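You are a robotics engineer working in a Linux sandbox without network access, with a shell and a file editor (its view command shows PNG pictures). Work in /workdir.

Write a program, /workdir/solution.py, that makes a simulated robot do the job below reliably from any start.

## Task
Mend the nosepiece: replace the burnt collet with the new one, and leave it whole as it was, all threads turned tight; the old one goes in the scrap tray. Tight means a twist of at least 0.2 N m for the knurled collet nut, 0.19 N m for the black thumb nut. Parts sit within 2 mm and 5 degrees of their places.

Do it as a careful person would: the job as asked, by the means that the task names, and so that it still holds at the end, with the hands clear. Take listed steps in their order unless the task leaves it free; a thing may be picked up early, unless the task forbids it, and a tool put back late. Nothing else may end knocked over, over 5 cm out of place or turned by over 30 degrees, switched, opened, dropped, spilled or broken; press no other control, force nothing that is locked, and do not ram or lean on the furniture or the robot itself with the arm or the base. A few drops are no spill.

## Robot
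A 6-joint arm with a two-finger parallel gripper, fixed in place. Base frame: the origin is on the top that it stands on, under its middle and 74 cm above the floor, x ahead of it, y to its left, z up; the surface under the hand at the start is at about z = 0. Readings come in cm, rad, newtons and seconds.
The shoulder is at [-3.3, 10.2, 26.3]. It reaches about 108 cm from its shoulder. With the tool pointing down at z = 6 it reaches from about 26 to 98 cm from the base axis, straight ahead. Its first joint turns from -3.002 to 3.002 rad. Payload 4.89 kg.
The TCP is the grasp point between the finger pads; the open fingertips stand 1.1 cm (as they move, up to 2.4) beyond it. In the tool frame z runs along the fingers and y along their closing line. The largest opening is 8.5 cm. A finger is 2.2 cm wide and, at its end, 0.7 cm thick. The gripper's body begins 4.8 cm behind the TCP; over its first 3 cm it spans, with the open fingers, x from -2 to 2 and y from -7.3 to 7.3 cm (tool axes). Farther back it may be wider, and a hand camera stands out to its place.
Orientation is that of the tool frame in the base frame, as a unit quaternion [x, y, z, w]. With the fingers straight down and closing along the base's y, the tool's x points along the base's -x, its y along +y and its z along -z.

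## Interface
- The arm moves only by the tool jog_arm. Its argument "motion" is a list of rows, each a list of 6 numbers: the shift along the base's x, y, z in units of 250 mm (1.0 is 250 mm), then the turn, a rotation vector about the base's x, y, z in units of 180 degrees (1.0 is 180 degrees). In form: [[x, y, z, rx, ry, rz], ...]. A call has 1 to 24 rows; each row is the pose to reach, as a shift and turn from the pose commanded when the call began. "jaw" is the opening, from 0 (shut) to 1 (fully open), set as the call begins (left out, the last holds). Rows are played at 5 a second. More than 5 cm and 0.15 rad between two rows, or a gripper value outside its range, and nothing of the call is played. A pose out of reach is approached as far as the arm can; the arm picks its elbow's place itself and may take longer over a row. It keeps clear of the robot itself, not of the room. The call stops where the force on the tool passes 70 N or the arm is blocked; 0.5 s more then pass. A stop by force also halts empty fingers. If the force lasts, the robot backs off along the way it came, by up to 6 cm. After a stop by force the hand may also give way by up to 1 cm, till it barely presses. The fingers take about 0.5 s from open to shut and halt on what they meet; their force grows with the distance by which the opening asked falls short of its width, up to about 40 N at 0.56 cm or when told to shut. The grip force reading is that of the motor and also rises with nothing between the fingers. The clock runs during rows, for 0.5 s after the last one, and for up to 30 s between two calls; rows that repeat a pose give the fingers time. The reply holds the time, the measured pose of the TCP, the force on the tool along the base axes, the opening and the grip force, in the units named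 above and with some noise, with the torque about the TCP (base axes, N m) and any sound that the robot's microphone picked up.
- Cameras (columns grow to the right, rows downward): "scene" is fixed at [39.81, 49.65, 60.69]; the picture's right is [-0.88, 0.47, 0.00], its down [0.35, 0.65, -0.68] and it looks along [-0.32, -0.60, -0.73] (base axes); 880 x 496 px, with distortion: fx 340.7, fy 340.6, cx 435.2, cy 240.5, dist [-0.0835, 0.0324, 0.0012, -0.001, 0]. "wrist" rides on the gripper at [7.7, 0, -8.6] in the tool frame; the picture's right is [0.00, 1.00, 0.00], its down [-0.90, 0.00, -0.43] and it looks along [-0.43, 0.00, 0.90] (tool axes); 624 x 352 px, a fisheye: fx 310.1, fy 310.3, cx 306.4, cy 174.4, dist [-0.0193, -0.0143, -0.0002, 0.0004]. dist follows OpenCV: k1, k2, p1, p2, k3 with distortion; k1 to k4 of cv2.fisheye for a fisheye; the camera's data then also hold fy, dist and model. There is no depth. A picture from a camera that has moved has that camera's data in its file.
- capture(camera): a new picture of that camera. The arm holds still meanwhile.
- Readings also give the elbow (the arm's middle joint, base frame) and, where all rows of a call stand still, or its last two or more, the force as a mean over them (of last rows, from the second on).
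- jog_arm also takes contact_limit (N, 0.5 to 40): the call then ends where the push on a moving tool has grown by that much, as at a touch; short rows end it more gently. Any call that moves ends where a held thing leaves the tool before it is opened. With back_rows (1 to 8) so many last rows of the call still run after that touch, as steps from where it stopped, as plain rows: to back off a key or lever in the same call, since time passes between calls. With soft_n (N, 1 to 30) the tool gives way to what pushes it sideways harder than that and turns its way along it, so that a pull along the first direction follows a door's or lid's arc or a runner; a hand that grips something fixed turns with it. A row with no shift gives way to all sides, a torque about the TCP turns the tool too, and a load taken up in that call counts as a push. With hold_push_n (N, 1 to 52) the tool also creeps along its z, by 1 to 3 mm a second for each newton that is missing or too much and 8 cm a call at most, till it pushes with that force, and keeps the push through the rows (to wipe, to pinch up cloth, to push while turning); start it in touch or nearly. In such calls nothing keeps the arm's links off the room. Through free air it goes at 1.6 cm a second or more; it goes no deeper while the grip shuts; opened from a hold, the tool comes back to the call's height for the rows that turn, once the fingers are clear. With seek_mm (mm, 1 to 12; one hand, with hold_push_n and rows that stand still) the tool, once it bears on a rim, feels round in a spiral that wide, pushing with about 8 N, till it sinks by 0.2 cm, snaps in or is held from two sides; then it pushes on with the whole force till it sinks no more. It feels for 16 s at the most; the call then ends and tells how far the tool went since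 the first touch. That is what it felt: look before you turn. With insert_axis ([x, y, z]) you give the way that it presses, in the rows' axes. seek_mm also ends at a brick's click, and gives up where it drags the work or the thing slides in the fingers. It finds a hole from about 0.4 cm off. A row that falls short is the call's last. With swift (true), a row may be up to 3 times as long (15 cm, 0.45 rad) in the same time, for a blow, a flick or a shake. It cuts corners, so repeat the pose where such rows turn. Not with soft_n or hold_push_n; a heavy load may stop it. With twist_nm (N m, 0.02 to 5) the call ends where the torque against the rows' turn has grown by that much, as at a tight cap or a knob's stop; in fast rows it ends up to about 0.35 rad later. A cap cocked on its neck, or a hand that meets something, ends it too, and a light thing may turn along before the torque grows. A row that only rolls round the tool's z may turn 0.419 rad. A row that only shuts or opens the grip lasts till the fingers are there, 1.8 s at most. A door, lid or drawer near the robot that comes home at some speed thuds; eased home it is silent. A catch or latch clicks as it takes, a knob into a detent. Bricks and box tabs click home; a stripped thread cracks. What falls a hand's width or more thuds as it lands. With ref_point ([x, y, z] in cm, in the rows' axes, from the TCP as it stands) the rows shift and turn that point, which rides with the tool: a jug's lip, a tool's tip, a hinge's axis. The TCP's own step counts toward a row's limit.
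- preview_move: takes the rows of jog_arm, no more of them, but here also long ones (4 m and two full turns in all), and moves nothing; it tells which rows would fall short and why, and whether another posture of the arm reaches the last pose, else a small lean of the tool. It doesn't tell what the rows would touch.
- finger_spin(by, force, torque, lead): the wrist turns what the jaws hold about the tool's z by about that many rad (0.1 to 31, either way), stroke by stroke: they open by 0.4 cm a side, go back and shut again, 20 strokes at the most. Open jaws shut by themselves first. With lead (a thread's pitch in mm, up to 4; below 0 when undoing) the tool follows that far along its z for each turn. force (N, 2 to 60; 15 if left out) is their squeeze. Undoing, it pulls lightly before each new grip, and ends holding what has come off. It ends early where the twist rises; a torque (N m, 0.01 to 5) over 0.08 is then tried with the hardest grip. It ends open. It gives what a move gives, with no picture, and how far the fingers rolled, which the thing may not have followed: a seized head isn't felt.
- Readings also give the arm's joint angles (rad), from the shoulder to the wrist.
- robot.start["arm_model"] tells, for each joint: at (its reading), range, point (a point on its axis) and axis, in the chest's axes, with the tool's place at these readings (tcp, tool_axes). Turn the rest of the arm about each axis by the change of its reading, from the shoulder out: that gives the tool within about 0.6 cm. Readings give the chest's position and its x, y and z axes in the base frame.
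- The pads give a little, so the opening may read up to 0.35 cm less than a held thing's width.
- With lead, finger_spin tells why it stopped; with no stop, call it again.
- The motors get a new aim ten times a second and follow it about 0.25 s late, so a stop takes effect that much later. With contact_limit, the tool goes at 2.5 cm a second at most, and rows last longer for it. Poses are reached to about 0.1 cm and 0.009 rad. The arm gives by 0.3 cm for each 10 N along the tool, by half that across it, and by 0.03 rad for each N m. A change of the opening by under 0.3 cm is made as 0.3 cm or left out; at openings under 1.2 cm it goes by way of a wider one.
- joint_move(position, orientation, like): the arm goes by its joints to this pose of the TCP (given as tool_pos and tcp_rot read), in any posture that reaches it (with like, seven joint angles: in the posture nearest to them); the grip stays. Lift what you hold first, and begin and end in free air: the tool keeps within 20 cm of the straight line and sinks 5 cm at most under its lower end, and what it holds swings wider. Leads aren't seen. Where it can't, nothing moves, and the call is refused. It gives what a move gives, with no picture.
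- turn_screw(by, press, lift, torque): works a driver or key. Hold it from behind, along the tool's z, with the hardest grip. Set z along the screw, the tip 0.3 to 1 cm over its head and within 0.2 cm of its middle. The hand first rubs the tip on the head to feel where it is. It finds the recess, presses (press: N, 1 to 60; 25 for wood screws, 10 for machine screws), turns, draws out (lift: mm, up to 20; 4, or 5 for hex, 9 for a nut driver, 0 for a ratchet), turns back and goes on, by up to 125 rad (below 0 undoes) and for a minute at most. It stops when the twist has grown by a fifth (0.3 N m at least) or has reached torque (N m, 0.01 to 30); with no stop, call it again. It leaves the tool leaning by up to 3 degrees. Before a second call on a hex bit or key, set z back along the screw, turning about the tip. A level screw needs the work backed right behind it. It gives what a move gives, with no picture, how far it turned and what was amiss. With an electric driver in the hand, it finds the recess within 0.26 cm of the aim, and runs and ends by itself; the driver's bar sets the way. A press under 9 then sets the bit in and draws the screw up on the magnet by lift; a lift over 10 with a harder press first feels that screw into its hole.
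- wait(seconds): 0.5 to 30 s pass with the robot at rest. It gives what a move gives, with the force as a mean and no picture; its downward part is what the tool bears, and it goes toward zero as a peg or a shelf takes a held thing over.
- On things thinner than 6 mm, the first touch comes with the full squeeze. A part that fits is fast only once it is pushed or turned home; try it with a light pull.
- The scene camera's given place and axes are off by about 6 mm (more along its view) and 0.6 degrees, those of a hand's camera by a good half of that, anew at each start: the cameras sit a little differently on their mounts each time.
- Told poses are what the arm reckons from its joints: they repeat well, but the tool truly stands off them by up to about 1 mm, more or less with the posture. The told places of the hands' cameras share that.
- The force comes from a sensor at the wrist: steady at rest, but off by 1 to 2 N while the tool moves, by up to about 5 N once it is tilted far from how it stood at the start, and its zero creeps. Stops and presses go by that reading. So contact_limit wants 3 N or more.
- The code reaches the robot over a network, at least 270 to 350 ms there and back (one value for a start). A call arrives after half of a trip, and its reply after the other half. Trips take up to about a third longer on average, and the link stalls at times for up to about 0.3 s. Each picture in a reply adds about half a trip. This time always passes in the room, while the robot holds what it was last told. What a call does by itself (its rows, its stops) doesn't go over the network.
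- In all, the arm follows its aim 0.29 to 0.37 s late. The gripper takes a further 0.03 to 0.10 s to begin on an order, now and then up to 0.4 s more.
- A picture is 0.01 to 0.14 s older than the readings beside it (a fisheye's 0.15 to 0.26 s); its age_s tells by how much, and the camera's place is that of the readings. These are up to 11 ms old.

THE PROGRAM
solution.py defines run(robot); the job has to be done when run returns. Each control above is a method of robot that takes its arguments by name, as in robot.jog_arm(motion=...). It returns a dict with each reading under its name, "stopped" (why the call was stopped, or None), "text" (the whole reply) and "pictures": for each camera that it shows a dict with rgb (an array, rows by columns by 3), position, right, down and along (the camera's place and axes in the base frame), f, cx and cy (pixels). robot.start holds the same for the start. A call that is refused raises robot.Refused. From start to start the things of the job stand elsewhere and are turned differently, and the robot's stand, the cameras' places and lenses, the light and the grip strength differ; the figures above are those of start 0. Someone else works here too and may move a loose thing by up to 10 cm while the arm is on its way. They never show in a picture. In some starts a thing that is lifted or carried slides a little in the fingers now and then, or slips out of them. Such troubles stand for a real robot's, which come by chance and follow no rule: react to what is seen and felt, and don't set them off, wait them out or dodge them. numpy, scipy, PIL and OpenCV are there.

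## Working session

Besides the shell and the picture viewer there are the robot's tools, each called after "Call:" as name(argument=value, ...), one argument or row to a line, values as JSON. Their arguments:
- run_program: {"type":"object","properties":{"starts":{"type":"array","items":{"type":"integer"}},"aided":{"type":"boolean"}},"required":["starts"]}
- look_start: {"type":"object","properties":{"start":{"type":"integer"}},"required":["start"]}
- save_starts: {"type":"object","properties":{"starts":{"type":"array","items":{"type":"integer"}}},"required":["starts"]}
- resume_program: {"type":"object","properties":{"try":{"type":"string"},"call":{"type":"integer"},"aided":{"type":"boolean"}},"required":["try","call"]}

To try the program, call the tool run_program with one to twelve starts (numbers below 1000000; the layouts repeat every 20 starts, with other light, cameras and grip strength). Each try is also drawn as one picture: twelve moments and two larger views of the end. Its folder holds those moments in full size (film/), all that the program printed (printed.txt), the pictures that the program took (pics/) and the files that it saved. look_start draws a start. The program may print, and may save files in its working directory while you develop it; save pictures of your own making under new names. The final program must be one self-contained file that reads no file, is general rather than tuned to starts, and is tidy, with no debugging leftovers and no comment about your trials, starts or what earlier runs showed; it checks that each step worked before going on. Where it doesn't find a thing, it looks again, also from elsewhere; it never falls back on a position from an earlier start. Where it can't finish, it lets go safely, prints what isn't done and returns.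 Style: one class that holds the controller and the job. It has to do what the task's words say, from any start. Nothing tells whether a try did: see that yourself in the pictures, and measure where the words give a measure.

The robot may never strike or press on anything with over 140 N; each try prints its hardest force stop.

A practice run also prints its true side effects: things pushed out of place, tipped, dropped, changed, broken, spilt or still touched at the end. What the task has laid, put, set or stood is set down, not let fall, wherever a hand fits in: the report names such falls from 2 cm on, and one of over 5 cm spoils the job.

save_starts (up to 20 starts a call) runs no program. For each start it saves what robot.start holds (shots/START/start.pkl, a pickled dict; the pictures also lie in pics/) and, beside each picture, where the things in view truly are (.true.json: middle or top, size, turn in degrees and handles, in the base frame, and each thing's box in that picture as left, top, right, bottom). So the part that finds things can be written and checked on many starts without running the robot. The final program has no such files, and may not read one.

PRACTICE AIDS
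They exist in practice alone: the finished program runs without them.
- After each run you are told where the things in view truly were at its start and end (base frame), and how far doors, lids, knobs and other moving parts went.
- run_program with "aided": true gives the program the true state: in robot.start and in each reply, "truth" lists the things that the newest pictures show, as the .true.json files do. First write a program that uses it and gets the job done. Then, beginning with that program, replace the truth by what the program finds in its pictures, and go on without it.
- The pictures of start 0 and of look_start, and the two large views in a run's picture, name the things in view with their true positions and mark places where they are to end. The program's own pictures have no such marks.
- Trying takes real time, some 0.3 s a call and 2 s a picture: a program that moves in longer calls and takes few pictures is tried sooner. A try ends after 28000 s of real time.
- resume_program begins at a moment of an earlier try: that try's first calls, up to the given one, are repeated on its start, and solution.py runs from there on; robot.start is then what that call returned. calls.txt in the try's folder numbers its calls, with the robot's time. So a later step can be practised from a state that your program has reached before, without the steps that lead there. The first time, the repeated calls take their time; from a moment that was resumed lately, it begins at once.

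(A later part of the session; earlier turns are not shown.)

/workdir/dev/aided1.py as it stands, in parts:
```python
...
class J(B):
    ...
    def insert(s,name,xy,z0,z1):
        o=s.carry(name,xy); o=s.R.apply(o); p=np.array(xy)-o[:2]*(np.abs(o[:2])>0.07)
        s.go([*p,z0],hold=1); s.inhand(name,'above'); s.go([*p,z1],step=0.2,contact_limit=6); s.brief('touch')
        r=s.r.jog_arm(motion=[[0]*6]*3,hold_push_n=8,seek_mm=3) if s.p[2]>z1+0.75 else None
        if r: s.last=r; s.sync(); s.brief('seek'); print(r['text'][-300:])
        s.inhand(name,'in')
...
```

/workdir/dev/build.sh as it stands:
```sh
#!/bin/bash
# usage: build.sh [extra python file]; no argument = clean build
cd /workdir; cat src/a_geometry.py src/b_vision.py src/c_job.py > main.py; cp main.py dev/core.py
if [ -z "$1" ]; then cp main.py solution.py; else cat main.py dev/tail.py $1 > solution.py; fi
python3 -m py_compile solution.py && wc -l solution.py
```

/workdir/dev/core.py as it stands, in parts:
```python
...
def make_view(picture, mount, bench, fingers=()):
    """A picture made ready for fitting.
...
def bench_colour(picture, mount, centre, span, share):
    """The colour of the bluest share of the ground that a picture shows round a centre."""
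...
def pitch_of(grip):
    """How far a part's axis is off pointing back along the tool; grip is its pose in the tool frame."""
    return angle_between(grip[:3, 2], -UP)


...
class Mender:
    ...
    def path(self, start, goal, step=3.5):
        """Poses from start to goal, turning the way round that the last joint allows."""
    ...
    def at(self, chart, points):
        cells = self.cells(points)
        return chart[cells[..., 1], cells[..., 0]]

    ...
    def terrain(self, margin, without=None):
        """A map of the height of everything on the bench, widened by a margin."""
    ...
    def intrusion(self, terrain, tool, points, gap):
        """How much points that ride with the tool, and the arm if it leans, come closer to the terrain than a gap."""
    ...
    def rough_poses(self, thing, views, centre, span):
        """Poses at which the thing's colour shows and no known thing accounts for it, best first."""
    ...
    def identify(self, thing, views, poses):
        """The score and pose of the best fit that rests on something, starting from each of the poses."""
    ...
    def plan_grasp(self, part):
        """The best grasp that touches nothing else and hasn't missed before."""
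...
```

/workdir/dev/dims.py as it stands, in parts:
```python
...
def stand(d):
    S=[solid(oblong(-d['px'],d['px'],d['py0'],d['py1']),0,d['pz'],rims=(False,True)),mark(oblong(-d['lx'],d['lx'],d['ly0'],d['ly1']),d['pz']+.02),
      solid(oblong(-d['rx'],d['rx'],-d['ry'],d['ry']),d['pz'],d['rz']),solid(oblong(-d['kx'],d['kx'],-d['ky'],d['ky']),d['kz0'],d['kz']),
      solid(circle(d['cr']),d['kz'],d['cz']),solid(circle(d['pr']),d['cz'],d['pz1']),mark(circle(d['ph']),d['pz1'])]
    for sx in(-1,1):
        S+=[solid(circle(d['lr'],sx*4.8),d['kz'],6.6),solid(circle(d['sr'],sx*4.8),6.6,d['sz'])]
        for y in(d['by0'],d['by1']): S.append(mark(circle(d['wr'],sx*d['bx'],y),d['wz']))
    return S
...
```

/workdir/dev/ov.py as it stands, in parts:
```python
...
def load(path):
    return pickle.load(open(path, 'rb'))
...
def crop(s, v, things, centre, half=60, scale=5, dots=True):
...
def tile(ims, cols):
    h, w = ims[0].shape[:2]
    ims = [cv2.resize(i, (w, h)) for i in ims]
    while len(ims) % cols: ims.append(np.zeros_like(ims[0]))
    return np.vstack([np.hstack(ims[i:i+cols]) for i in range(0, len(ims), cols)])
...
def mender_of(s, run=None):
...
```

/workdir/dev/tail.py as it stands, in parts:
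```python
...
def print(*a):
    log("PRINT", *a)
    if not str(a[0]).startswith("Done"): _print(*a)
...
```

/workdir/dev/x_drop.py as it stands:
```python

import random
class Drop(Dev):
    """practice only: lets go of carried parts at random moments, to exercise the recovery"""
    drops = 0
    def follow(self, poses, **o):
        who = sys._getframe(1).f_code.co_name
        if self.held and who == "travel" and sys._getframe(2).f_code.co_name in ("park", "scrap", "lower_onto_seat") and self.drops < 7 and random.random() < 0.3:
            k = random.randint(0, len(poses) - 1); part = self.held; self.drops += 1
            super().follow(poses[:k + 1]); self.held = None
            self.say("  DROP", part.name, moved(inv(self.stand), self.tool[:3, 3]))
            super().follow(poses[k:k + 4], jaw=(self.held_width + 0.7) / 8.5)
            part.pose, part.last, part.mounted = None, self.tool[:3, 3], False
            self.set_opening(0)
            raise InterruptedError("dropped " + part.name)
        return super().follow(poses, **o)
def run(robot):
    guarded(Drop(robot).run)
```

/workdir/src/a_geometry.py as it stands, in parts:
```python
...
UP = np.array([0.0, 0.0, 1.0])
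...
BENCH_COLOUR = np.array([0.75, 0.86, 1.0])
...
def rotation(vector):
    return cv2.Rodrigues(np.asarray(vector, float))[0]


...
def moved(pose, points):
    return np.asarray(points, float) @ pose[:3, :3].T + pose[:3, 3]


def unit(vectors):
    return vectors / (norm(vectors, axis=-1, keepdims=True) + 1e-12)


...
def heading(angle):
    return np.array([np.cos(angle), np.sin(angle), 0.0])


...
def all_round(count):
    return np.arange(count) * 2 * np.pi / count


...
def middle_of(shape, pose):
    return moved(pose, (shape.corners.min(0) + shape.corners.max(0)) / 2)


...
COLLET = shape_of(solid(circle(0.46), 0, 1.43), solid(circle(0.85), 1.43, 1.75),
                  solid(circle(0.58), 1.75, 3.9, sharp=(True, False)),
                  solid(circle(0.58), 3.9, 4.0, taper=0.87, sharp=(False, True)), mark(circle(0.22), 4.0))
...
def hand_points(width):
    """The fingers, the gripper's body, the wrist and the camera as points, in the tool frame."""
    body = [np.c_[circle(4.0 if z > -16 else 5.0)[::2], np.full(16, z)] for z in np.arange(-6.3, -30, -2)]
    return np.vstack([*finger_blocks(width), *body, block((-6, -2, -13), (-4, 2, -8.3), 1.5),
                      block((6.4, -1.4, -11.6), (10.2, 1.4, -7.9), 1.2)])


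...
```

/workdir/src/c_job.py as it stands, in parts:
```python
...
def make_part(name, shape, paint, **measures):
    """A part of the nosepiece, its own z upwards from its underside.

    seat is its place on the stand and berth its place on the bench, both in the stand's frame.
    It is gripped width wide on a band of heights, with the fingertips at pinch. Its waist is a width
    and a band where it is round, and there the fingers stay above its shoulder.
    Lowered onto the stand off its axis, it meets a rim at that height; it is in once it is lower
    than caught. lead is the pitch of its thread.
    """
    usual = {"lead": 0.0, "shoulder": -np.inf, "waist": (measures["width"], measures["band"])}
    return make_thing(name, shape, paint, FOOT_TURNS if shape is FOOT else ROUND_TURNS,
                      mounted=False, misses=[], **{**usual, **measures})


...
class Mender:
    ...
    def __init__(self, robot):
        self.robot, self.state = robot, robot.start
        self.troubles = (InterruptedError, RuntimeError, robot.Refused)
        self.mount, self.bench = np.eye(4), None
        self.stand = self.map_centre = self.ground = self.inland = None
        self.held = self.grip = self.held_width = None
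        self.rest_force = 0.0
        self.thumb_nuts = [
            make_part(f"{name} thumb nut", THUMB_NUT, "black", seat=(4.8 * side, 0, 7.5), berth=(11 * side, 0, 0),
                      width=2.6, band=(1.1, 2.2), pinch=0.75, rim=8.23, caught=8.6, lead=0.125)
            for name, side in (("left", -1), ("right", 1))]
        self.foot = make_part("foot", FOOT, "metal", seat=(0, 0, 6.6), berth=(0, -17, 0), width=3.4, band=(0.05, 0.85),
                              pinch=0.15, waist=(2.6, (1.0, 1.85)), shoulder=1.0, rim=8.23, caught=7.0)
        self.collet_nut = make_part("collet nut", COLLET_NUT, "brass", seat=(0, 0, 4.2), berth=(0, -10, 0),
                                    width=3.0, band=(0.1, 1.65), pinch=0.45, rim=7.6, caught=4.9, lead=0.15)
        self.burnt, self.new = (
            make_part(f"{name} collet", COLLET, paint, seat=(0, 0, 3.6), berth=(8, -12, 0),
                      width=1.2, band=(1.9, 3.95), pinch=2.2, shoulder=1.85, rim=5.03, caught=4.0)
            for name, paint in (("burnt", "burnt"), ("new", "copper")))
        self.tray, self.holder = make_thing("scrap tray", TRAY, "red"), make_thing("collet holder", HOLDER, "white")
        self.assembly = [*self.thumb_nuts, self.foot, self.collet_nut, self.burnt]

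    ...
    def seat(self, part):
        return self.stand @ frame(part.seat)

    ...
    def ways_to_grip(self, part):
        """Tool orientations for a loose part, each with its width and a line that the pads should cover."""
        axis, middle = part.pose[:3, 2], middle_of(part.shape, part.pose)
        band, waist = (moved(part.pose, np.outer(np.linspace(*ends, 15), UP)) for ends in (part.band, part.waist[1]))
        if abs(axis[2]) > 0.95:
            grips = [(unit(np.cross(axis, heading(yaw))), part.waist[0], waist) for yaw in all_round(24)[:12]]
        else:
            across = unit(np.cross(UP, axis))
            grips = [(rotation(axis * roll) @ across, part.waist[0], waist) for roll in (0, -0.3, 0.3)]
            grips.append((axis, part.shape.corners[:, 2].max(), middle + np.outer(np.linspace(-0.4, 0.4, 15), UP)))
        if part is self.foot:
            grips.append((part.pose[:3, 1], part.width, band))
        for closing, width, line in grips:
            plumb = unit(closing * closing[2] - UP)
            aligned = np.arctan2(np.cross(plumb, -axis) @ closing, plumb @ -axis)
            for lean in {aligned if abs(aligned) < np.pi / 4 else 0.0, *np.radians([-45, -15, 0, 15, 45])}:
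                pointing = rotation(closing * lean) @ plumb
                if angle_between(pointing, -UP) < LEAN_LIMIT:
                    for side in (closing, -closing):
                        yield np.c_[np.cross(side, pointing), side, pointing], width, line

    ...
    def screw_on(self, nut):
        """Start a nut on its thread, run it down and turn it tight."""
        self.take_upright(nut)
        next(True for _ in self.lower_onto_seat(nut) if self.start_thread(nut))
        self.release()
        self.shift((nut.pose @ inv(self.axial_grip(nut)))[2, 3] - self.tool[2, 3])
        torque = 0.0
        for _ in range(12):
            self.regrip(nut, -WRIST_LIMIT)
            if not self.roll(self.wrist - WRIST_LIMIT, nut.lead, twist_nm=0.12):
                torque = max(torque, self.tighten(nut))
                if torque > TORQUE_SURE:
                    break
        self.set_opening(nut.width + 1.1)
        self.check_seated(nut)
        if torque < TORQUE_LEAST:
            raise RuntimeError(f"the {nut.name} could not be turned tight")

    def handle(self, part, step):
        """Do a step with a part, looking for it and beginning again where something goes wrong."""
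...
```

Call:
run_program(
  starts=[1000,1001,1002,1003,1004,1005,1006,1007,1008,1009,1010,1011],
  aided=false,
)

```text
start 1000: the program ran to its end; ended at 2154 s after 1065 calls; force stops 0; side effects: none; picture: runs/038_start1000/film.png
truly, at the start (base frame, cm): new collet middle [73.3, 19.8, 2.0], turned 127.0 degrees; aluminium foot middle [75.0, 10.0, 7.6], turned -180.0 degrees; knurled collet nut middle [75.0, 10.0, 5.1], turned -180.0 degrees; black thumb nut middle [79.8, 10.0, 8.6], turned -180.0 degrees; black thumb nut middle [70.2, 10.0, 8.6], turned -180.0 degrees; gun scrap top [51.2, -3.4, 0.4], turned -152.0 degrees; two-way radio middle [28.0, -29.0, 9.3], turned -168.0 degrees; pencil middle [51.0, -32.0, 0.4], turned -168.0 degrees
truly, at the end (base frame, cm): aluminium foot middle [75.0, 10.1, 7.5], turned 180.0 degrees; knurled collet nut middle [75.0, 10.0, 5.1], turned 120.0 degrees; black thumb nut middle [79.8, 10.0, 8.6], turned 164.0 degrees; black thumb nut middle [70.2, 10.0, 8.6], turned 174.0 degrees; burnt collet middle [51.3, -3.5, 2.4], turned 165.0 degrees; gun scrap top [51.2, -3.4, 0.4], turned -152.0 degrees; scrap tray middle [51.2, -3.4, 1.5], turned -152.0 degrees; white collet holder middle [55.0, 12.0, 1.1], turned 180.0 degrees; pencil middle [51.0, -32.0, 0.4], turned -168.0 degrees; two-way radio middle [28.0, -29.0, 9.3], turned -168.0 degrees
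Done: take the left thumb nut off.
Done: take the right thumb nut off.
Done: take the foot off.
Done: take the collet nut off.
Done: put the burnt collet in the scrap tray.
Trying again: the new collet slipped out of the fingers.
Trying again: the hand met something on its way to the new collet.
Trying again: the hand met something on its way to the new collet.
Trying again: the hand met something on its way to the new collet.
Trying again: the new collet slipped out of the fingers.
Trying again: the fingers did not close on the new collet.
Trying again: the new collet slipped out of the fingers.
Done: put the new collet in.
Trying again: the collet nut slipped out of the fingers.
Trying again: the collet nut slipped out of the fingers.
Trying again: the collet nut slipped out of the fingers.
Done: screw the collet nut on.
Done: put the foot on.
Done: screw the left thumb nut on.
Done: screw the right thumb nut on.
Done: see that the burnt collet is still in the tray.

start 1001: the program ran to its end; ended at 1274 s after 600 calls; force stops 0; side effects: none; picture: runs/038_start1001/film.png
truly, at the start (base frame, cm): new collet middle [10.8, -67.2, 2.0], turned -130.0 degrees; aluminium foot middle [20.0, -75.0, 7.5], turned 90.0 degrees; knurled collet nut middle [20.0, -75.0, 5.1], turned 90.0 degrees; black thumb nut middle [20.0, -79.8, 8.6], turned 90.0 degrees; black thumb nut middle [20.0, -70.2, 8.6], turned 90.0 degrees; burnt collet middle [20.0, -75.0, 5.6], turned 90.0 degrees; gun scrap top [11.5, -55.2, 0.4], turned 91.0 degrees; scrap tray middle [11.5, -55.2, 1.5], turned 91.0 degrees; white collet holder middle [22.0, -55.0, 1.1], turned 90.0 degrees; two-way radio middle [-19.0, -28.0, 9.2], turned 102.0 degrees
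truly, at the end (base frame, cm): new collet middle [20.0, -75.0, 5.6], turned -130.0 degrees; aluminium foot middle [20.1, -75.0, 7.5], turned 90.0 degrees; knurled collet nut middle [20.0, -75.0, 5.1], turned -85.0 degrees; black thumb nut middle [20.0, -79.8, 8.6], turned 78.0 degrees; black thumb nut middle [20.0, -70.2, 8.6], turned 80.0 degrees; burnt collet middle [11.5, -55.0, 2.4], turned 75.0 degrees; gun scrap top [11.5, -55.2, 0.4], turned 91.0 degrees; scrap tray middle [11.5, -55.2, 1.5], turned 91.0 degrees; white collet holder middle [22.0, -55.0, 1.1], turned 90.0 degrees; pencil middle [-22.0, -51.0, 0.4], turned 102.0 degrees; two-way radio middle [-19.0, -28.0, 9.2], turned 102.0 degrees
Done: take the left thumb nut off.
Done: take the right thumb nut off.
Done: take the foot off.
Done: take the collet nut off.
Done: put the burnt collet in the scrap tray.
Done: put the new collet in.
Done: screw the collet nut on.
Done: put the foot on.
Done: screw the left thumb nut on.
Done: screw the right thumb nut on.
Done: see that the burnt collet is still in the tray.

start 1002: the program ran to its end; ended at 1419 s after 651 calls; force stops 0; side effects: none; picture: runs/038_start1002/film.png
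truly, at the start (base frame, cm): new collet middle [64.0, 4.5, 2.0], turned -108.0 degrees; aluminium foot middle [80.0, -5.0, 7.6], turned 0.0 degrees; knurled collet nut middle [80.0, -5.0, 5.1], turned 0.0 degrees; black thumb nut middle [75.2, -5.0, 8.6], turned 0.0 degrees; black thumb nut middle [84.8, -5.0, 8.6], turned 0.0 degrees; gun scrap top [96.3, 14.7, 0.4], turned -9.0 degrees
truly, at the end (base frame, cm): new collet middle [80.0, -5.0, 5.6], turned -94.0 degrees; aluminium foot middle [80.0, -5.0, 7.5], turned -1.0 degrees; knurled collet nut middle [80.0, -5.0, 5.1], turned -137.0 degrees; black thumb nut middle [75.2, -5.0, 8.6], turned -3.0 degrees; black thumb nut middle [84.8, -5.0, 8.6], turned -1.0 degrees; burnt collet middle [96.1, 14.8, 2.4], turned 0.0 degrees; gun scrap top [96.3, 14.7, 0.4], turned -9.0 degrees; scrap tray middle [96.3, 14.7, 1.5], turned -9.0 degrees; white collet holder middle [100.0, -7.0, 1.1], turned 0.0 degrees; pencil middle [104.0, 37.0, 0.4], turned 12.0 degrees; leaflet middle [57.1, 20.2, 13.3], turned -6.0 degrees; two-way radio middle [127.0, 34.0, 9.3], turned 12.0 degrees
Done: take the left thumb nut off.
Done: take the right thumb nut off.
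Done: take the foot off.
Done: take the collet nut off.
Done: put the burnt collet in the scrap tray.
Done: put the new collet in.
Trying again: the collet nut slipped out of the fingers.
Done: screw the collet nut on.
Done: put the foot on.
Done: screw the left thumb nut on.
Done: screw the right thumb nut on.
Done: see that the burnt collet is still in the tray.

start 1003: the program ran to its end; ended at 1302 s after 638 calls; force stops 0; side effects: none; picture: runs/038_start1003/film.png
truly, at the start (base frame, cm): new collet middle [75.3, 15.3, 2.0], turned -63.0 degrees; aluminium foot middle [75.0, 5.0, 7.6], turned -180.0 degrees; knurled collet nut middle [75.0, 5.0, 5.1], turned -180.0 degrees; black thumb nut middle [79.8, 5.0, 8.6], turned -180.0 degrees; black thumb nut middle [70.2, 5.0, 8.6], turned -180.0 degrees; gun scrap top [58.2, -14.5, 0.4], turned -165.0 degrees; white collet holder middle [55.0, 7.0, 1.1], turned -180.0 degrees; scrap tray middle [58.2, -14.5, 1.5], turned -165.0 degrees
truly, at the end (base frame, cm): aluminium foot middle [75.0, 5.0, 7.5], turned 179.0 degrees; knurled collet nut middle [75.0, 5.0, 5.1], turned -3.0 degrees; black thumb nut middle [79.8, 5.0, 8.6], turned 168.0 degrees; black thumb nut middle [70.2, 5.0, 8.6], turned 172.0 degrees; burnt collet middle [58.1, -14.6, 2.4], turned 150.0 degrees; gun scrap top [58.2, -14.5, 0.4], turned -165.0 degrees; scrap tray middle [58.2, -14.5, 1.5], turned -165.0 degrees; pencil middle [51.0, -37.0, 0.4], turned -168.0 degrees; white collet holder middle [55.0, 7.0, 1.1], turned -180.0 degrees; two-way radio middle [28.0, -34.0, 9.3], turned -168.0 degrees; leaflet middle [96.5, -20.5, 13.3], turned 165.0 degrees
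Done: take the left thumb nut off.
Done: take the right thumb nut off.
Done: take the foot off.
Done: take the collet nut off.
Done: put the burnt collet in the scrap tray.
Done: put the new collet in.
Done: screw the collet nut on.
Done: put the foot on.
Done: screw the left thumb nut on.
Done: screw the right thumb nut on.
Done: see that the burnt collet is still in the tray.

start 1004: the program ran to its end; ended at 1308 s after 615 calls; force stops 0; side effects: none; picture: runs/038_start1004/film.png
truly, at the start (base frame, cm): new collet middle [57.5, 4.4, 2.0], turned 78.0 degrees; aluminium foot middle [75.0, -5.0, 7.6], turned -180.0 degrees; knurled collet nut middle [75.0, -5.0, 5.1], turned -180.0 degrees; black thumb nut middle [79.8, -5.0, 8.6], turned -180.0 degrees; black thumb nut middle [70.2, -5.0, 8.6], turned -180.0 degrees; gun scrap top [62.3, -17.9, 0.4], turned 146.0 degrees; white collet holder middle [55.0, -3.0, 1.1], turned -180.0 degrees; scrap tray middle [62.3, -17.9, 1.5], turned 146.0 degrees
truly, at the end (base frame, cm): aluminium foot middle [75.0, -4.9, 7.5], turned -180.0 degrees; knurled collet nut middle [75.0, -5.0, 5.1], turned 1.0 degrees; black thumb nut middle [79.8, -5.0, 8.6], turned 177.0 degrees; black thumb nut middle [70.2, -5.0, 8.6], turned 178.0 degrees; burnt collet middle [62.3, -18.1, 2.4], turned 150.0 degrees; gun scrap top [62.4, -17.9, 0.4], turned 146.0 degrees; scrap tray middle [62.4, -17.9, 1.5], turned 146.0 degrees; white collet holder middle [55.0, -3.0, 1.1], turned -180.0 degrees; pencil middle [51.0, -47.0, 0.4], turned -168.0 degrees; leaflet middle [97.1, -24.1, 13.3], turned -172.0 degrees
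Done: take the left thumb nut off.
Done: take the right thumb nut off.
Done: take the foot off.
Done: take the collet nut off.
Done: put the burnt collet in the scrap tray.
Done: put the new collet in.
Done: screw the collet nut on.
Done: put the foot on.
Done: screw the left thumb nut on.
Done: screw the right thumb nut on.
Done: see that the burnt collet is still in the tray.

start 1005: the program ran to its end; ended at 1233 s after 610 calls; force stops 0; side effects: none; picture: runs/038_start1005/film.png
truly, at the start (base frame, cm): new collet middle [57.5, 8.7, 2.0], turned 68.0 degrees; aluminium foot middle [75.0, -5.0, 7.6], turned -180.0 degrees; knurled collet nut middle [75.0, -5.0, 5.1], turned -180.0 degrees; black thumb nut middle [79.8, -5.0, 8.6], turned -180.0 degrees; black thumb nut middle [70.2, -5.0, 8.6], turned -180.0 degrees; gun scrap top [50.7, -19.8, 0.4], turned -170.0 degrees; white collet holder middle [55.0, -3.0, 1.1], turned -180.0 degrees; scrap tray middle [50.7, -19.8, 1.5], turned -170.0 degrees
truly, at the end (base frame, cm): aluminium foot middle [75.0, -4.9, 7.5], turned -180.0 degrees; knurled collet nut middle [75.0, -5.0, 5.1], turned 2.0 degrees; black thumb nut middle [79.8, -5.0, 8.6], turned 174.0 degrees; black thumb nut middle [70.2, -5.0, 8.6], turned 174.0 degrees; burnt collet middle [50.8, -19.9, 2.4], turned 135.0 degrees; gun scrap top [50.7, -19.8, 0.4], turned -170.0 degrees; scrap tray middle [50.7, -19.8, 1.5], turned -170.0 degrees; white collet holder middle [55.0, -3.0, 1.1], turned -180.0 degrees; pencil middle [51.0, -47.0, 0.4], turned -168.0 degrees; two-way radio middle [28.0, -44.0, 9.3], turned -168.0 degrees
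Done: take the left thumb nut off.
Done: take the right thumb nut off.
Done: take the foot off.
Done: take the collet nut off.
Done: put the burnt collet in the scrap tray.
Done: put the new collet in.
Done: screw the collet nut on.
Done: put the foot on.
Done: screw the left thumb nut on.
Done: screw the right thumb nut on.
Done: see that the burnt collet is still in the tray.

start 1006: the program ran to its end; ended at 1421 s after 691 calls; force stops 0; side effects: none; picture: runs/038_start1006/film.png
truly, at the start (base frame, cm): new collet middle [58.8, 15.1, 0.8], turned 167.0 degrees; aluminium foot middle [75.0, 0.0, 7.6], turned -180.0 degrees; knurled collet nut middle [75.0, 0.0, 5.1], turned -180.0 degrees; black thumb nut middle [79.8, 0.0, 8.6], turned -180.0 degrees; black thumb nut middle [70.2, 0.0, 8.6], turned -180.0 degrees; gun scrap top [53.8, -5.7, 0.4], turned 176.0 degrees; scrap tray middle [53.8, -5.7, 1.5], turned 176.0 degrees; white collet holder middle [58.0, 7.0, 1.1], turned 165.0 degrees
truly, at the end (base frame, cm): aluminium foot middle [74.9, 0.0, 7.5], turned 180.0 degrees; knurled collet nut middle [75.0, 0.0, 5.1], turned 2.0 degrees; black thumb nut middle [79.8, 0.0, 8.6], turned 172.0 degrees; black thumb nut middle [70.2, 0.0, 8.6], turned 176.0 degrees; burnt collet middle [53.8, -5.8, 2.4], turned 150.0 degrees; gun scrap top [53.8, -5.7, 0.4], turned 176.0 degrees; scrap tray middle [53.8, -5.7, 1.5], turned 176.0 degrees; white collet holder middle [58.0, 7.0, 1.1], turned 165.0 degrees; pencil middle [51.0, -42.0, 0.4], turned -168.0 degrees; two-way radio middle [28.0, -39.0, 9.3], turned -168.0 degrees
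Done: take the left thumb nut off.
Done: take the right thumb nut off.
Done: take the foot off.
Done: take the collet nut off.
Done: put the burnt collet in the scrap tray.
Done: put the new collet in.
Done: screw the collet nut on.
Done: put the foot on.
Done: screw the left thumb nut on.
Done: screw the right thumb nut on.
Done: see that the burnt collet is still in the tray.

start 1007: the program ran to its end; ended at 1275 s after 615 calls; force stops 0; side effects: none; picture: runs/038_start1007/film.png
truly, at the start (base frame, cm): new collet middle [80.5, 23.0, 2.0], turned 122.0 degrees; aluminium foot middle [75.0, 10.0, 7.6], turned -180.0 degrees; knurled collet nut middle [75.0, 10.0, 5.1], turned -180.0 degrees; black thumb nut middle [79.8, 10.0, 8.6], turned -180.0 degrees; black thumb nut middle [70.2, 10.0, 8.6], turned -180.0 degrees; gun scrap top [55.0, 0.3, 0.4], turned -1.0 degrees; pencil middle [51.0, -32.0, 0.4], turned -168.0 degrees; scrap tray middle [55.0, 0.3, 1.5], turned -1.0 degrees; two-way radio middle [28.0, -29.0, 9.3], turned -168.0 degrees; white collet holder middle [55.0, 12.0, 1.1], turned 180.0 degrees
truly, at the end (base frame, cm): aluminium foot middle [75.0, 10.1, 7.5], turned 180.0 degrees; knurled collet nut middle [75.0, 10.0, 5.1], turned 1.0 degrees; black thumb nut middle [79.8, 10.0, 8.6], turned 175.0 degrees; black thumb nut middle [70.2, 10.0, 8.6], turned 175.0 degrees; burnt collet middle [54.9, 0.2, 2.4], turned 165.0 degrees; gun scrap top [55.0, 0.3, 0.4], turned -1.0 degrees; scrap tray middle [55.0, 0.3, 1.5], turned -1.0 degrees; white collet holder middle [55.0, 12.0, 1.1], turned 180.0 degrees; pencil middle [51.0, -32.0, 0.4], turned -168.0 degrees; two-way radio middle [28.0, -29.0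, 9.3], turned -168.0 degrees
Done: take the left thumb nut off.
Done: take the right thumb nut off.
Done: take the foot off.
Done: take the collet nut off.
Done: put the burnt collet in the scrap tray.
Done: put the new collet in.
Done: screw the collet nut on.
Done: put the foot on.
Done: screw the left thumb nut on.
Done: screw the right thumb nut on.
Done: see that the burnt collet is still in the tray.

start 1008: the program ran to its end; ended at 1452 s after 677 calls; force stops 0; side effects: none; picture: runs/038_start1008/film.png
truly, at the start (base frame, cm): new collet middle [89.3, -15.4, 2.0], turned -151.0 degrees; aluminium foot middle [75.0, -10.0, 7.6], turned -180.0 degrees; knurled collet nut middle [75.0, -10.0, 5.1], turned -180.0 degrees; black thumb nut middle [79.8, -10.0, 8.6], turned -180.0 degrees; black thumb nut middle [70.2, -10.0, 8.6], turned -180.0 degrees; gun scrap top [54.9, -23.6, 0.4], turned 175.0 degrees
truly, at the end (base frame, cm): aluminium foot middle [75.0, -10.0, 7.5], turned 179.0 degrees; knurled collet nut middle [75.0, -10.0, 5.1], turned 5.0 degrees; black thumb nut middle [79.8, -10.0, 8.6], turned 176.0 degrees; black thumb nut middle [70.2, -10.0, 8.6], turned 174.0 degrees; burnt collet middle [54.9, -23.9, 2.4], turned 135.0 degrees; gun scrap top [54.9, -23.6, 0.4], turned 175.0 degrees; scrap tray middle [54.9, -23.6, 1.5], turned 175.0 degrees; white collet holder middle [55.0, -8.0, 1.1], turned 180.0 degrees; pencil middle [51.0, -52.0, 0.4], turned -168.0 degrees; leaflet middle [85.1, -35.9, 13.3], turned -178.0 degrees; two-way radio middle [28.0, -49.0, 9.3], turned -168.0 degrees
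Done: take the left thumb nut off.
Done: take the right thumb nut off.
Trying again: the foot slipped out of the fingers.
Done: take the foot off.
Done: take the collet nut off.
Done: put the burnt collet in the scrap tray.
Done: put the new collet in.
Done: screw the collet nut on.
Trying again: the foot slipped out of the fingers.
Trying again: the arm did not get there (stopped in row 2: the held thing left the tool; the commanded pose is now the measured one).
Done: put the foot on.
Done: screw the left thumb nut on.
Done: screw the right thumb nut on.
Done: see that the burnt collet is still in the tray.

start 1009: the program ran to its end; ended at 1370 s after 631 calls; force stops 0; side effects: none; picture: runs/038_start1009/film.png
truly, at the start (base frame, cm): new collet middle [68.1, 16.1, 2.0], turned -130.0 degrees; aluminium foot middle [75.0, 0.0, 7.6], turned -180.0 degrees; knurled collet nut middle [75.0, 0.0, 5.1], turned -180.0 degrees; black thumb nut middle [79.8, 0.0, 8.6], turned -180.0 degrees; black thumb nut middle [70.2, 0.0, 8.6], turned -180.0 degrees; gun scrap top [50.0, -9.3, 0.4], turned -178.0 degrees
truly, at the end (base frame, cm): aluminium foot middle [75.1, 0.0, 7.5], turned 180.0 degrees; knurled collet nut middle [75.0, 0.0, 5.1], turned -11.0 degrees; black thumb nut middle [79.8, 0.0, 8.6], turned 178.0 degrees; black thumb nut middle [70.2, 0.0, 8.6], turned -179.0 degrees; burnt collet middle [50.3, -9.3, 2.4], turned 151.0 degrees; gun scrap top [50.0, -9.3, 0.4], turned -178.0 degrees; scrap tray middle [50.0, -9.3, 1.5], turned -178.0 degrees; white collet holder middle [55.0, 2.0, 1.1], turned 180.0 degrees; pencil middle [51.0, -42.0, 0.4], turned -168.0 degrees; two-way radio middle [28.0, -39.0,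 9.3], turned -168.0 degrees
Done: take the left thumb nut off.
Done: take the right thumb nut off.
Done: take the foot off.
Done: take the collet nut off.
Done: put the burnt collet in the scrap tray.
Done: put the new collet in.
Done: screw the collet nut on.
Done: put the foot on.
Done: screw the left thumb nut on.
Done: screw the right thumb nut on.
Done: see that the burnt collet is still in the tray.

start 1010: the program ran to its end; ended at 1309 s after 612 calls; force stops 0; side effects: none; picture: runs/038_start1010/film.png
truly, at the start (base frame, cm): new collet middle [70.8, -15.1, 2.0], turned 178.0 degrees; aluminium foot middle [75.0, 0.0, 7.6], turned -180.0 degrees; knurled collet nut middle [75.0, 0.0, 5.1], turned -180.0 degrees; black thumb nut middle [79.8, 0.0, 8.6], turned -180.0 degrees; black thumb nut middle [70.2, 0.0, 8.6], turned -180.0 degrees; gun scrap top [52.4, -10.7, 0.4], turned -152.0 degrees; white collet holder middle [55.0, 2.0, 1.1], turned 180.0 degrees
truly, at the end (base frame, cm): aluminium foot middle [75.0, 0.0, 7.5], turned 180.0 degrees; knurled collet nut middle [75.0, 0.0, 5.1], turned -2.0 degrees; black thumb nut middle [79.8, 0.0, 8.6], turned 171.0 degrees; black thumb nut middle [70.2, 0.0, 8.6], turned 175.0 degrees; burnt collet middle [52.7, -10.8, 2.4], turned 150.0 degrees; gun scrap top [52.4, -10.7, 0.4], turned -152.0 degrees; scrap tray middle [52.4, -10.7, 1.5], turned -152.0 degrees; white collet holder middle [55.0, 2.0, 1.1], turned 180.0 degrees; pencil middle [51.0, -42.0, 0.4], turned -168.0 degrees; two-way radio middle [28.0, -39.0, 9.3], turned -168.0 degrees; leaflet middle [90.3, -30.9, 13.3], turned -178.0 degrees
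Done: take the left thumb nut off.
Done: take the right thumb nut off.
Done: take the foot off.
Done: take the collet nut off.
Done: put the burnt collet in the scrap tray.
Done: put the new collet in.
Done: screw the collet nut on.
Done: put the foot on.
Done: screw the left thumb nut on.
Done: screw the right thumb nut on.
Done: see that the burnt collet is still in the tray.

start 1011: the program ran to its end; ended at 1587 s after 770 calls; force stops 0; side effects: none; picture: runs/038_start1011/film.png
truly, at the start (base frame, cm): new collet middle [71.4, -5.8, 2.0], turned 115.0 degrees; aluminium foot middle [75.0, 0.0, 7.6], turned -180.0 degrees; knurled collet nut middle [75.0, 0.0, 5.1], turned -180.0 degrees; black thumb nut middle [79.8, 0.0, 8.6], turned -180.0 degrees; black thumb nut middle [70.2, 0.0, 8.6], turned -180.0 degrees; gun scrap top [60.5, -18.2, 0.4], turned -178.0 degrees; pencil middle [51.0, -42.0, 0.4], turned -168.0 degrees; scrap tray middle [60.5, -18.2, 1.5], turned -178.0 degrees; two-way radio middle [28.0, -39.0, 9.3], turned -168.0 degrees
truly, at the end (base frame, cm): aluminium foot middle [75.0, 0.1, 7.5], turned 180.0 degrees; knurled collet nut middle [75.0, 0.0, 5.1], turned 171.0 degrees; black thumb nut middle [79.8, 0.0, 8.6], turned -177.0 degrees; black thumb nut middle [70.2, 0.0, 8.6], turned 176.0 degrees; burnt collet middle [60.8, -18.2, 2.4], turned 150.0 degrees; gun scrap top [60.5, -18.2, 0.4], turned -178.0 degrees; scrap tray middle [60.5, -18.2, 1.5], turned -178.0 degrees; white collet holder middle [55.0, 2.0, 1.1], turned 180.0 degrees; pencil middle [51.0, -42.0, 0.4], turned -168.0 degrees; two-way radio middle [28.0, -39.0, 9.3], turned -168.0 degrees
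Done: take the left thumb nut off.
Done: take the right thumb nut off.
Done: take the foot off.
Done: take the collet nut off.
Done: put the burnt collet in the scrap tray.
Done: put the new collet in.
Trying again: the collet nut slipped out of the fingers.
Trying again: the collet nut slipped out of the fingers.
Done: screw the collet nut on.
Done: put the foot on.
Done: screw the left thumb nut on.
Done: screw the right thumb nut on.
Done: see that the burnt collet is still in the tray.
```

```bash
cd /workdir; python3 - <<'E'
import sys,glob,json; sys.path.insert(0,'dev')
from ov import *
def shot(f):
    p=json.load(open(f[:-3]+'json')); p['rgb']=cv2.imread(f)[...,::-1]; return p
ims=[]
for n,c in zip(range(1000,1012),[(75,10),(20,-75),(80,-5),(75,5),(75,-5),(75,-5),(75,0),(75,10),(75,-10),(75,0),(75,0),(75,0)]):
    fs=sorted(glob.glob(f'runs/038_start{n}/pics/*_wrist.png'),key=lambda f:int(f.split('/')[-1].split('_')[0]))
    p=shot(fs[-8]); v=make_view(p,np.eye(4),BENCH_COLOUR*150)
    ims.append(crop(dict(pic=p),v,[],[*c,7],half=105,scale=1.5,dots=False))
cv2.imwrite('viz/g.png',tile(ims,4))
fs=sorted(glob.glob('runs/038_start1000/pics/*_wrist.png'),key=lambda f:int(f.split('/')[-1].split('_')[0]))
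print(len(fs))
ims=[]
for i,f in enumerate(fs[30:102:2]):
    im=cv2.resize(cv2.imread(f)[:,60:564],(252,176)); cv2.putText(im,str(30+2*i),(5,20),0,0.6,(0,255,255),2); ims.append(im)
cv2.imwrite('viz/h.png',tile(ims,6))
E
```

```text
187
```

View /workdir/viz/g.png

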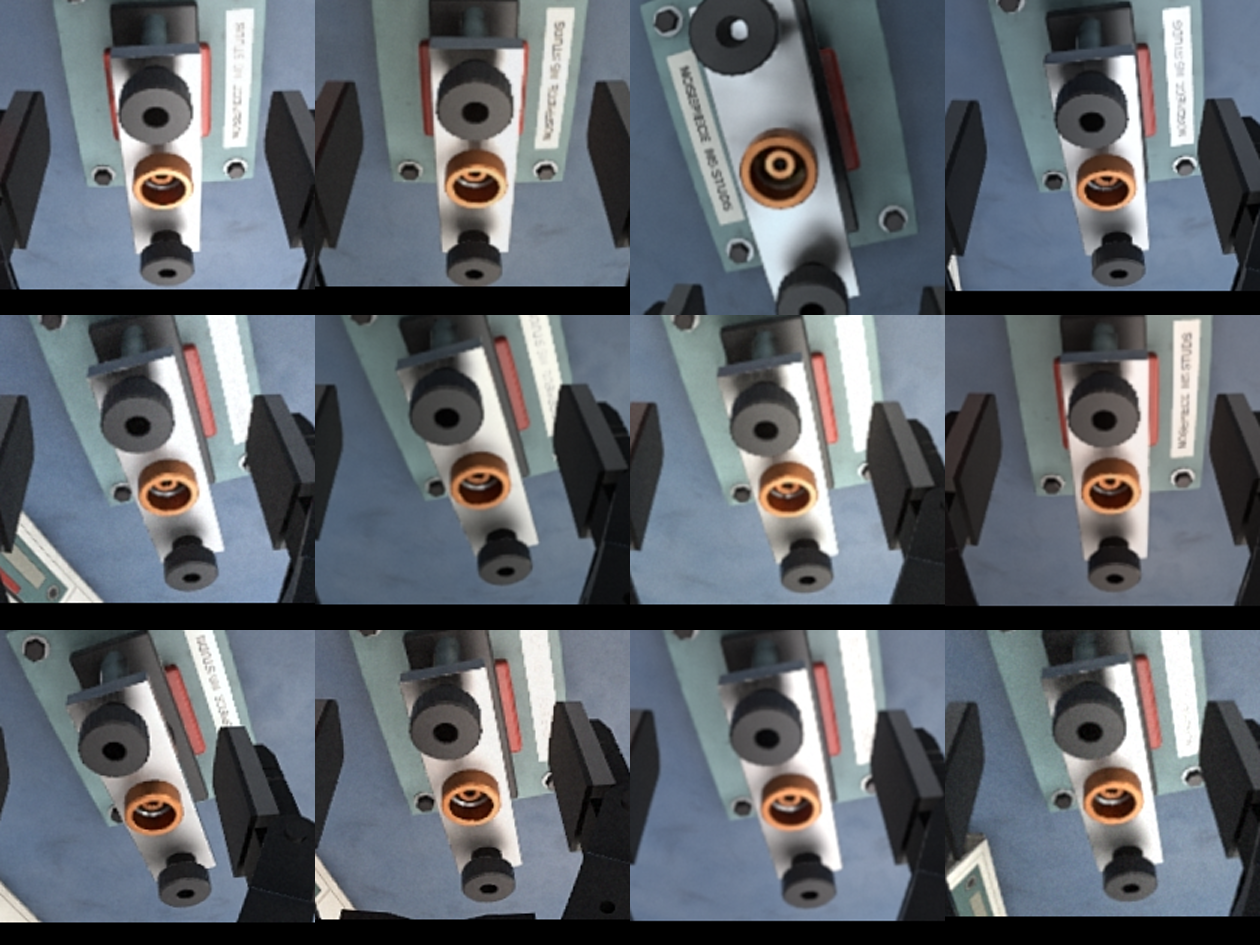

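View /workdir/viz/h.png

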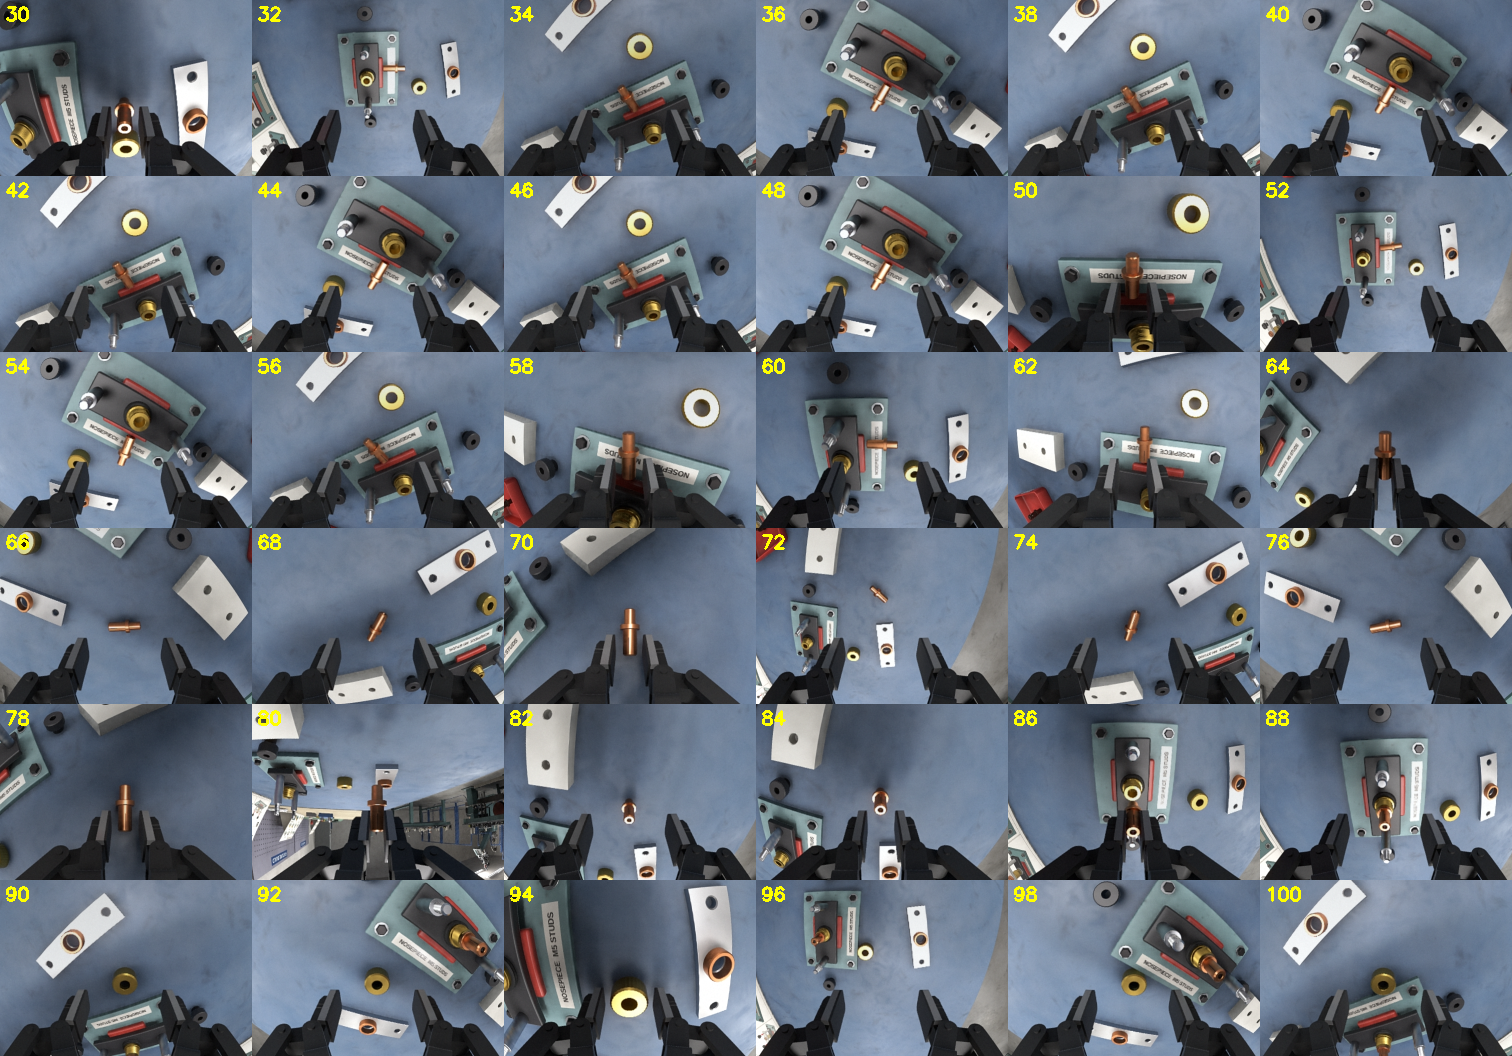

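```bash
cd /workdir; python3 - <<'E'
import sys,glob,json; sys.path.insert(0,'dev')
from ov import *
np.set_printoptions(precision=2,suppress=True)
fs=sorted(glob.glob('runs/038_start1000/pics/*_wrist.png'),key=lambda f:int(f.split('/')[-1].split('_')[0]))
def shot(f):
    p=json.load(open(f[:-3]+'json')); p['rgb']=cv2.imread(f)[...,::-1]; return p
S=[load(f) for f in sorted(glob.glob('runs/036_start500/s0*.pkl'))]
s=[s for s in S if s['who'][0]=='circle_round' and s['poses']['burnt collet'] is not None and s['poses']['burnt collet'][2,3]<1][0]
m=mender_of(s,'runs/036_start500'); m.held=None
P=[shot(fs[i]) for i in (34,35,36)]
b=bench_colour(P[0],np.eye(4),m.stand[:3,3],25,0.8)
V=[make_view(p,np.eye(4),b) for p in P]
spot=moved(m.stand,[0,-4.8,1]); m.new.pose=None
sc,pose=m.identify(m.new,V,m.rough_poses(m.new,V,spot,6)[:36]); m.new.pose=pose
print(sc,moved(inv(m.stand),middle_of(COLLET,pose)),(inv(m.stand)@pose)[:3,2])
for k in range(7):
    tool,w=m.plan_grasp(m.new); m.new.misses.append(tool); g=inv(tool)@pose; T=inv(m.stand)@tool
    pts=hand_points(w+1.1); t=m.terrain(0.15,m.new); W=moved(tool,pts); d=m.at(t,W)-W[:,2]
    print(k,w,T[:3,3],T[:3,2],'pitch %.0f'%np.degrees(pitch_of(g)),'intr %.2f'%m.intrusion(t,tool,pts,0.1),'worst %.2f'%d.max(),pts[d.argmax()])
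for i in range(33,64):
    p=shot(fs[i]); R=np.c_[p['right'],p['down'],p['along']]
    z=R@[0,-0.43,0.9]; x=R@[0,-0.9,-0.43]; tcp=np.array(p['position'])-7.7*x+8.6*z
    if z[2]>-0.99 or tcp[2]<9: print(i,fs[i].split('/')[-1],moved(inv(m.stand),tcp),inv(m.stand)[:3,:3]@z)
E
```

```text
0.259646078852581 [ 0.76 -4.74  1.88] [0.09 0.99 0.07]
0 1.2 [ 0.85 -3.67  4.3 ] [-0.  0. -1.] pitch 86 intr 0.38 worst -0.06 [1.1  1.15 2.44]
1 1.2 [ 0.85 -3.67  4.3 ] [-0.  0. -1.] pitch 86 intr 0.38 worst -0.06 [1.1  1.15 2.44]
2 1.2 [ 0.85 -3.67  4.3 ] [-0.  0. -1.] pitch 86 intr 0.38 worst -0.06 [1.1  1.15 2.44]
3 1.2 [ 0.85 -3.67  4.3 ] [-0.  0. -1.] pitch 86 intr 0.38 worst -0.06 [1.1  1.15 2.44]
4 1.2 [ 0.85 -3.67  4.3 ] [-0.  0. -1.] pitch 86 intr 0.38 worst -0.06 [1.1  1.15 2.44]
5 1.2 [ 0.85 -3.67  4.3 ] [-0.  0. -1.] pitch 86 intr 0.38 worst -0.06 [1.1  1.15 2.44]
6 1.2 [ 0.85 -3.67  4.3 ] [-0.  0. -1.] pitch 86 intr 0.38 worst -0.06 [1.1  1.15 2.44]
37 336_wrist.png [ 0.79 -3.46  7.57] [-0. -0. -1.]
41 354_wrist.png [ 0.76 -3.53  7.59] [ 0.  0. -1.]
45 370_wrist.png [ 0.76 -3.43  7.58] [-0.  0. -1.]
49 388_wrist.png [ 0.75 -3.4   7.55] [-0.01 -0.   -1.  ]
50 394_wrist.png [ 0.75 -3.42  4.16] [-0.01  0.01 -1.  ]
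57 421_wrist.png [ 0.23 -3.43  7.78] [ 0.33 -0.2  -0.92]
58 427_wrist.png [ 0.27 -3.4   3.86] [ 0.33 -0.19 -0.92]
62 443_wrist.png [ 0.81 -3.48  8.32] [ 0.3  -0.24 -0.92]
63 446_wrist.png [ 0.79 -3.44  3.85] [ 0.29 -0.24 -0.92]
```

```bash
cd /workdir; cat dev/x_recover.py; cp solution.py dev/final_v1.py; sed -n 1,3p dev/x_drop.py
```

```text
import random
class Recover(Dev):
    """practice only: drops one part over and over on its way and gets it upright in the hand again"""
    def drop(self, part):
        self.travel(self.clear_above(self.over_seat(part, NUDGES[0], part.rim + 1.5)))
        b = moved(self.stand, part.berth) - self.seat(part)[:3, 3]; b[2] = 0
        d = unit(b) * random.uniform(0.6, 4.5 if "thumb" in part.name else 7.5) + np.r_[np.random.randn(2) * 0.2, 0]
        self.move(frame(d) @ self.tool); self.held = None
        self.say("  DROP", part.name, moved(inv(self.stand), self.tool[:3, 3]))
        self.set_opening(self.held_width + 0.8)
        part.pose, part.last, part.mounted = None, self.tool[:3, 3], False
    def both(self, part): self.take_upright(part); self.drop(part)
    def run(self):
        self.survey()
        kind = int(open_kind(self))
        part = [self.thumb_nuts[0], self.thumb_nuts[1], self.collet_nut, self.foot, self.new][kind]
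        if kind in (2, 3):
            for p in self.thumb_nuts: self.handle(p, self.set_aside)
        if kind == 2: self.handle(self.foot, self.set_aside)
        n = 0
        try:
            while self.state["clock"] < 1500:
                self.handle(part, self.both); n += 1
        except self.troubles as t: print("Stopped", t)
        _print(part.name, "drops", n); self.let_go()
def open_kind(m):
    import os
    return 3
KIND = None
def run(robot):
    guarded(Recover(robot).run)

import random
class Drop(Dev):
```

```bash
cd /workdir; python3 - <<'E'
p='src/c_job.py'; s=open(p).read()
def rep(a,b):
    global s
    assert s.count(a)==1,(s.count(a),a); s=s.replace(a,b)
rep('''    and a band where it is round, and there the fingers stay above its shoulder.
''','''    and a band where it is round, and there the fingers stay above its shoulder. collars are other
    such widths and bands, by which it can be got out of a tight spot when it lies on its side.
''')
rep('''    usual = {"lead": 0.0, "shoulder": -np.inf, "waist": (measures["width"], measures["band"])}''',
    '''    usual = {"lead": 0.0, "shoulder": -np.inf, "waist": (measures["width"], measures["band"]), "collars": []}''')
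rep('''                      width=1.2, band=(1.9, 3.95), pinch=2.2, shoulder=1.85, rim=5.03, caught=4.0)''',
    '''                      width=1.2, band=(1.9, 3.95), pinch=2.2, shoulder=1.85, collars=[(1.7, (1.3, 1.9))],
                      rim=5.03, caught=4.0)''')
rep('''        axis, middle = part.pose[:3, 2], middle_of(part.shape, part.pose)
        band, waist = (moved(part.pose, np.outer(np.linspace(*ends, 15), UP)) for ends in (part.band, part.waist[1]))
        if abs(axis[2]) > 0.95:
            grips = [(unit(np.cross(axis, heading(yaw))), part.waist[0], waist) for yaw in all_round(24)[:12]]
        else:
            across = unit(np.cross(UP, axis))
            grips = [(rotation(axis * roll) @ across, part.waist[0], waist) for roll in (0, -0.3, 0.3)]
            grips.append((axis, part.shape.corners[:, 2].max(), middle + np.outer(np.linspace(-0.4, 0.4, 15), UP)))
        if part is self.foot:
            grips.append((part.pose[:3, 1], part.width, band))
''','''        def over(width, band):
            return width, moved(part.pose, np.outer(np.linspace(*band, 15), UP))

        axis, middle = part.pose[:3, 2], middle_of(part.shape, part.pose)
        if abs(axis[2]) > 0.95:
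            grips = [(unit(np.cross(axis, heading(yaw))), *over(*part.waist)) for yaw in all_round(24)[:12]]
        else:
            grips = [(rotation(axis * roll) @ unit(np.cross(UP, axis)), *over(*ring))
                     for ring in (part.waist, *part.collars) for roll in (0, -0.3, 0.3)]
            grips.append((axis, part.shape.corners[:, 2].max(), middle + np.outer(np.linspace(-0.4, 0.4, 15), UP)))
        if part is self.foot:
            grips.append((part.pose[:3, 1], *over(part.width, part.band)))
''')
rep("        for _ in range(12):\n            try:","        for _ in range(20):\n            try:")
open(p,'w').write(s)
p='dev/x_recover.py'; s=open(p).read()
rep('''        if kind in (2, 3):
            for p in self.thumb_nuts: self.handle(p, self.set_aside)
        if kind == 2: self.handle(self.foot, self.set_aside)
''','''        if kind in (2, 3, 4):
            for p in self.thumb_nuts: self.handle(p, self.set_aside)
        if kind in (2, 4): self.handle(self.foot, self.set_aside)
        if kind == 4: self.handle(self.collet_nut, self.set_aside); self.handle(self.burnt, self.scrap)
''')
rep("< 1500","< 2000")
rep("    return 3","    return 4")
rep('''        b = moved(self.stand, part.berth) - self.seat(part)[:3, 3]; b[2] = 0
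''','''        b = heading(random.uniform(0, 7))
''')
rep("random.uniform(0.6, 4.5 if \"thumb\" in part.name else 7.5)","random.uniform(1.0, 4.5 if \"thumb\" in part.name else 6)")
open(p,'w').write(s)
E
dev/build.sh dev/x_recover.py
```

```text
1492 solution.py
```

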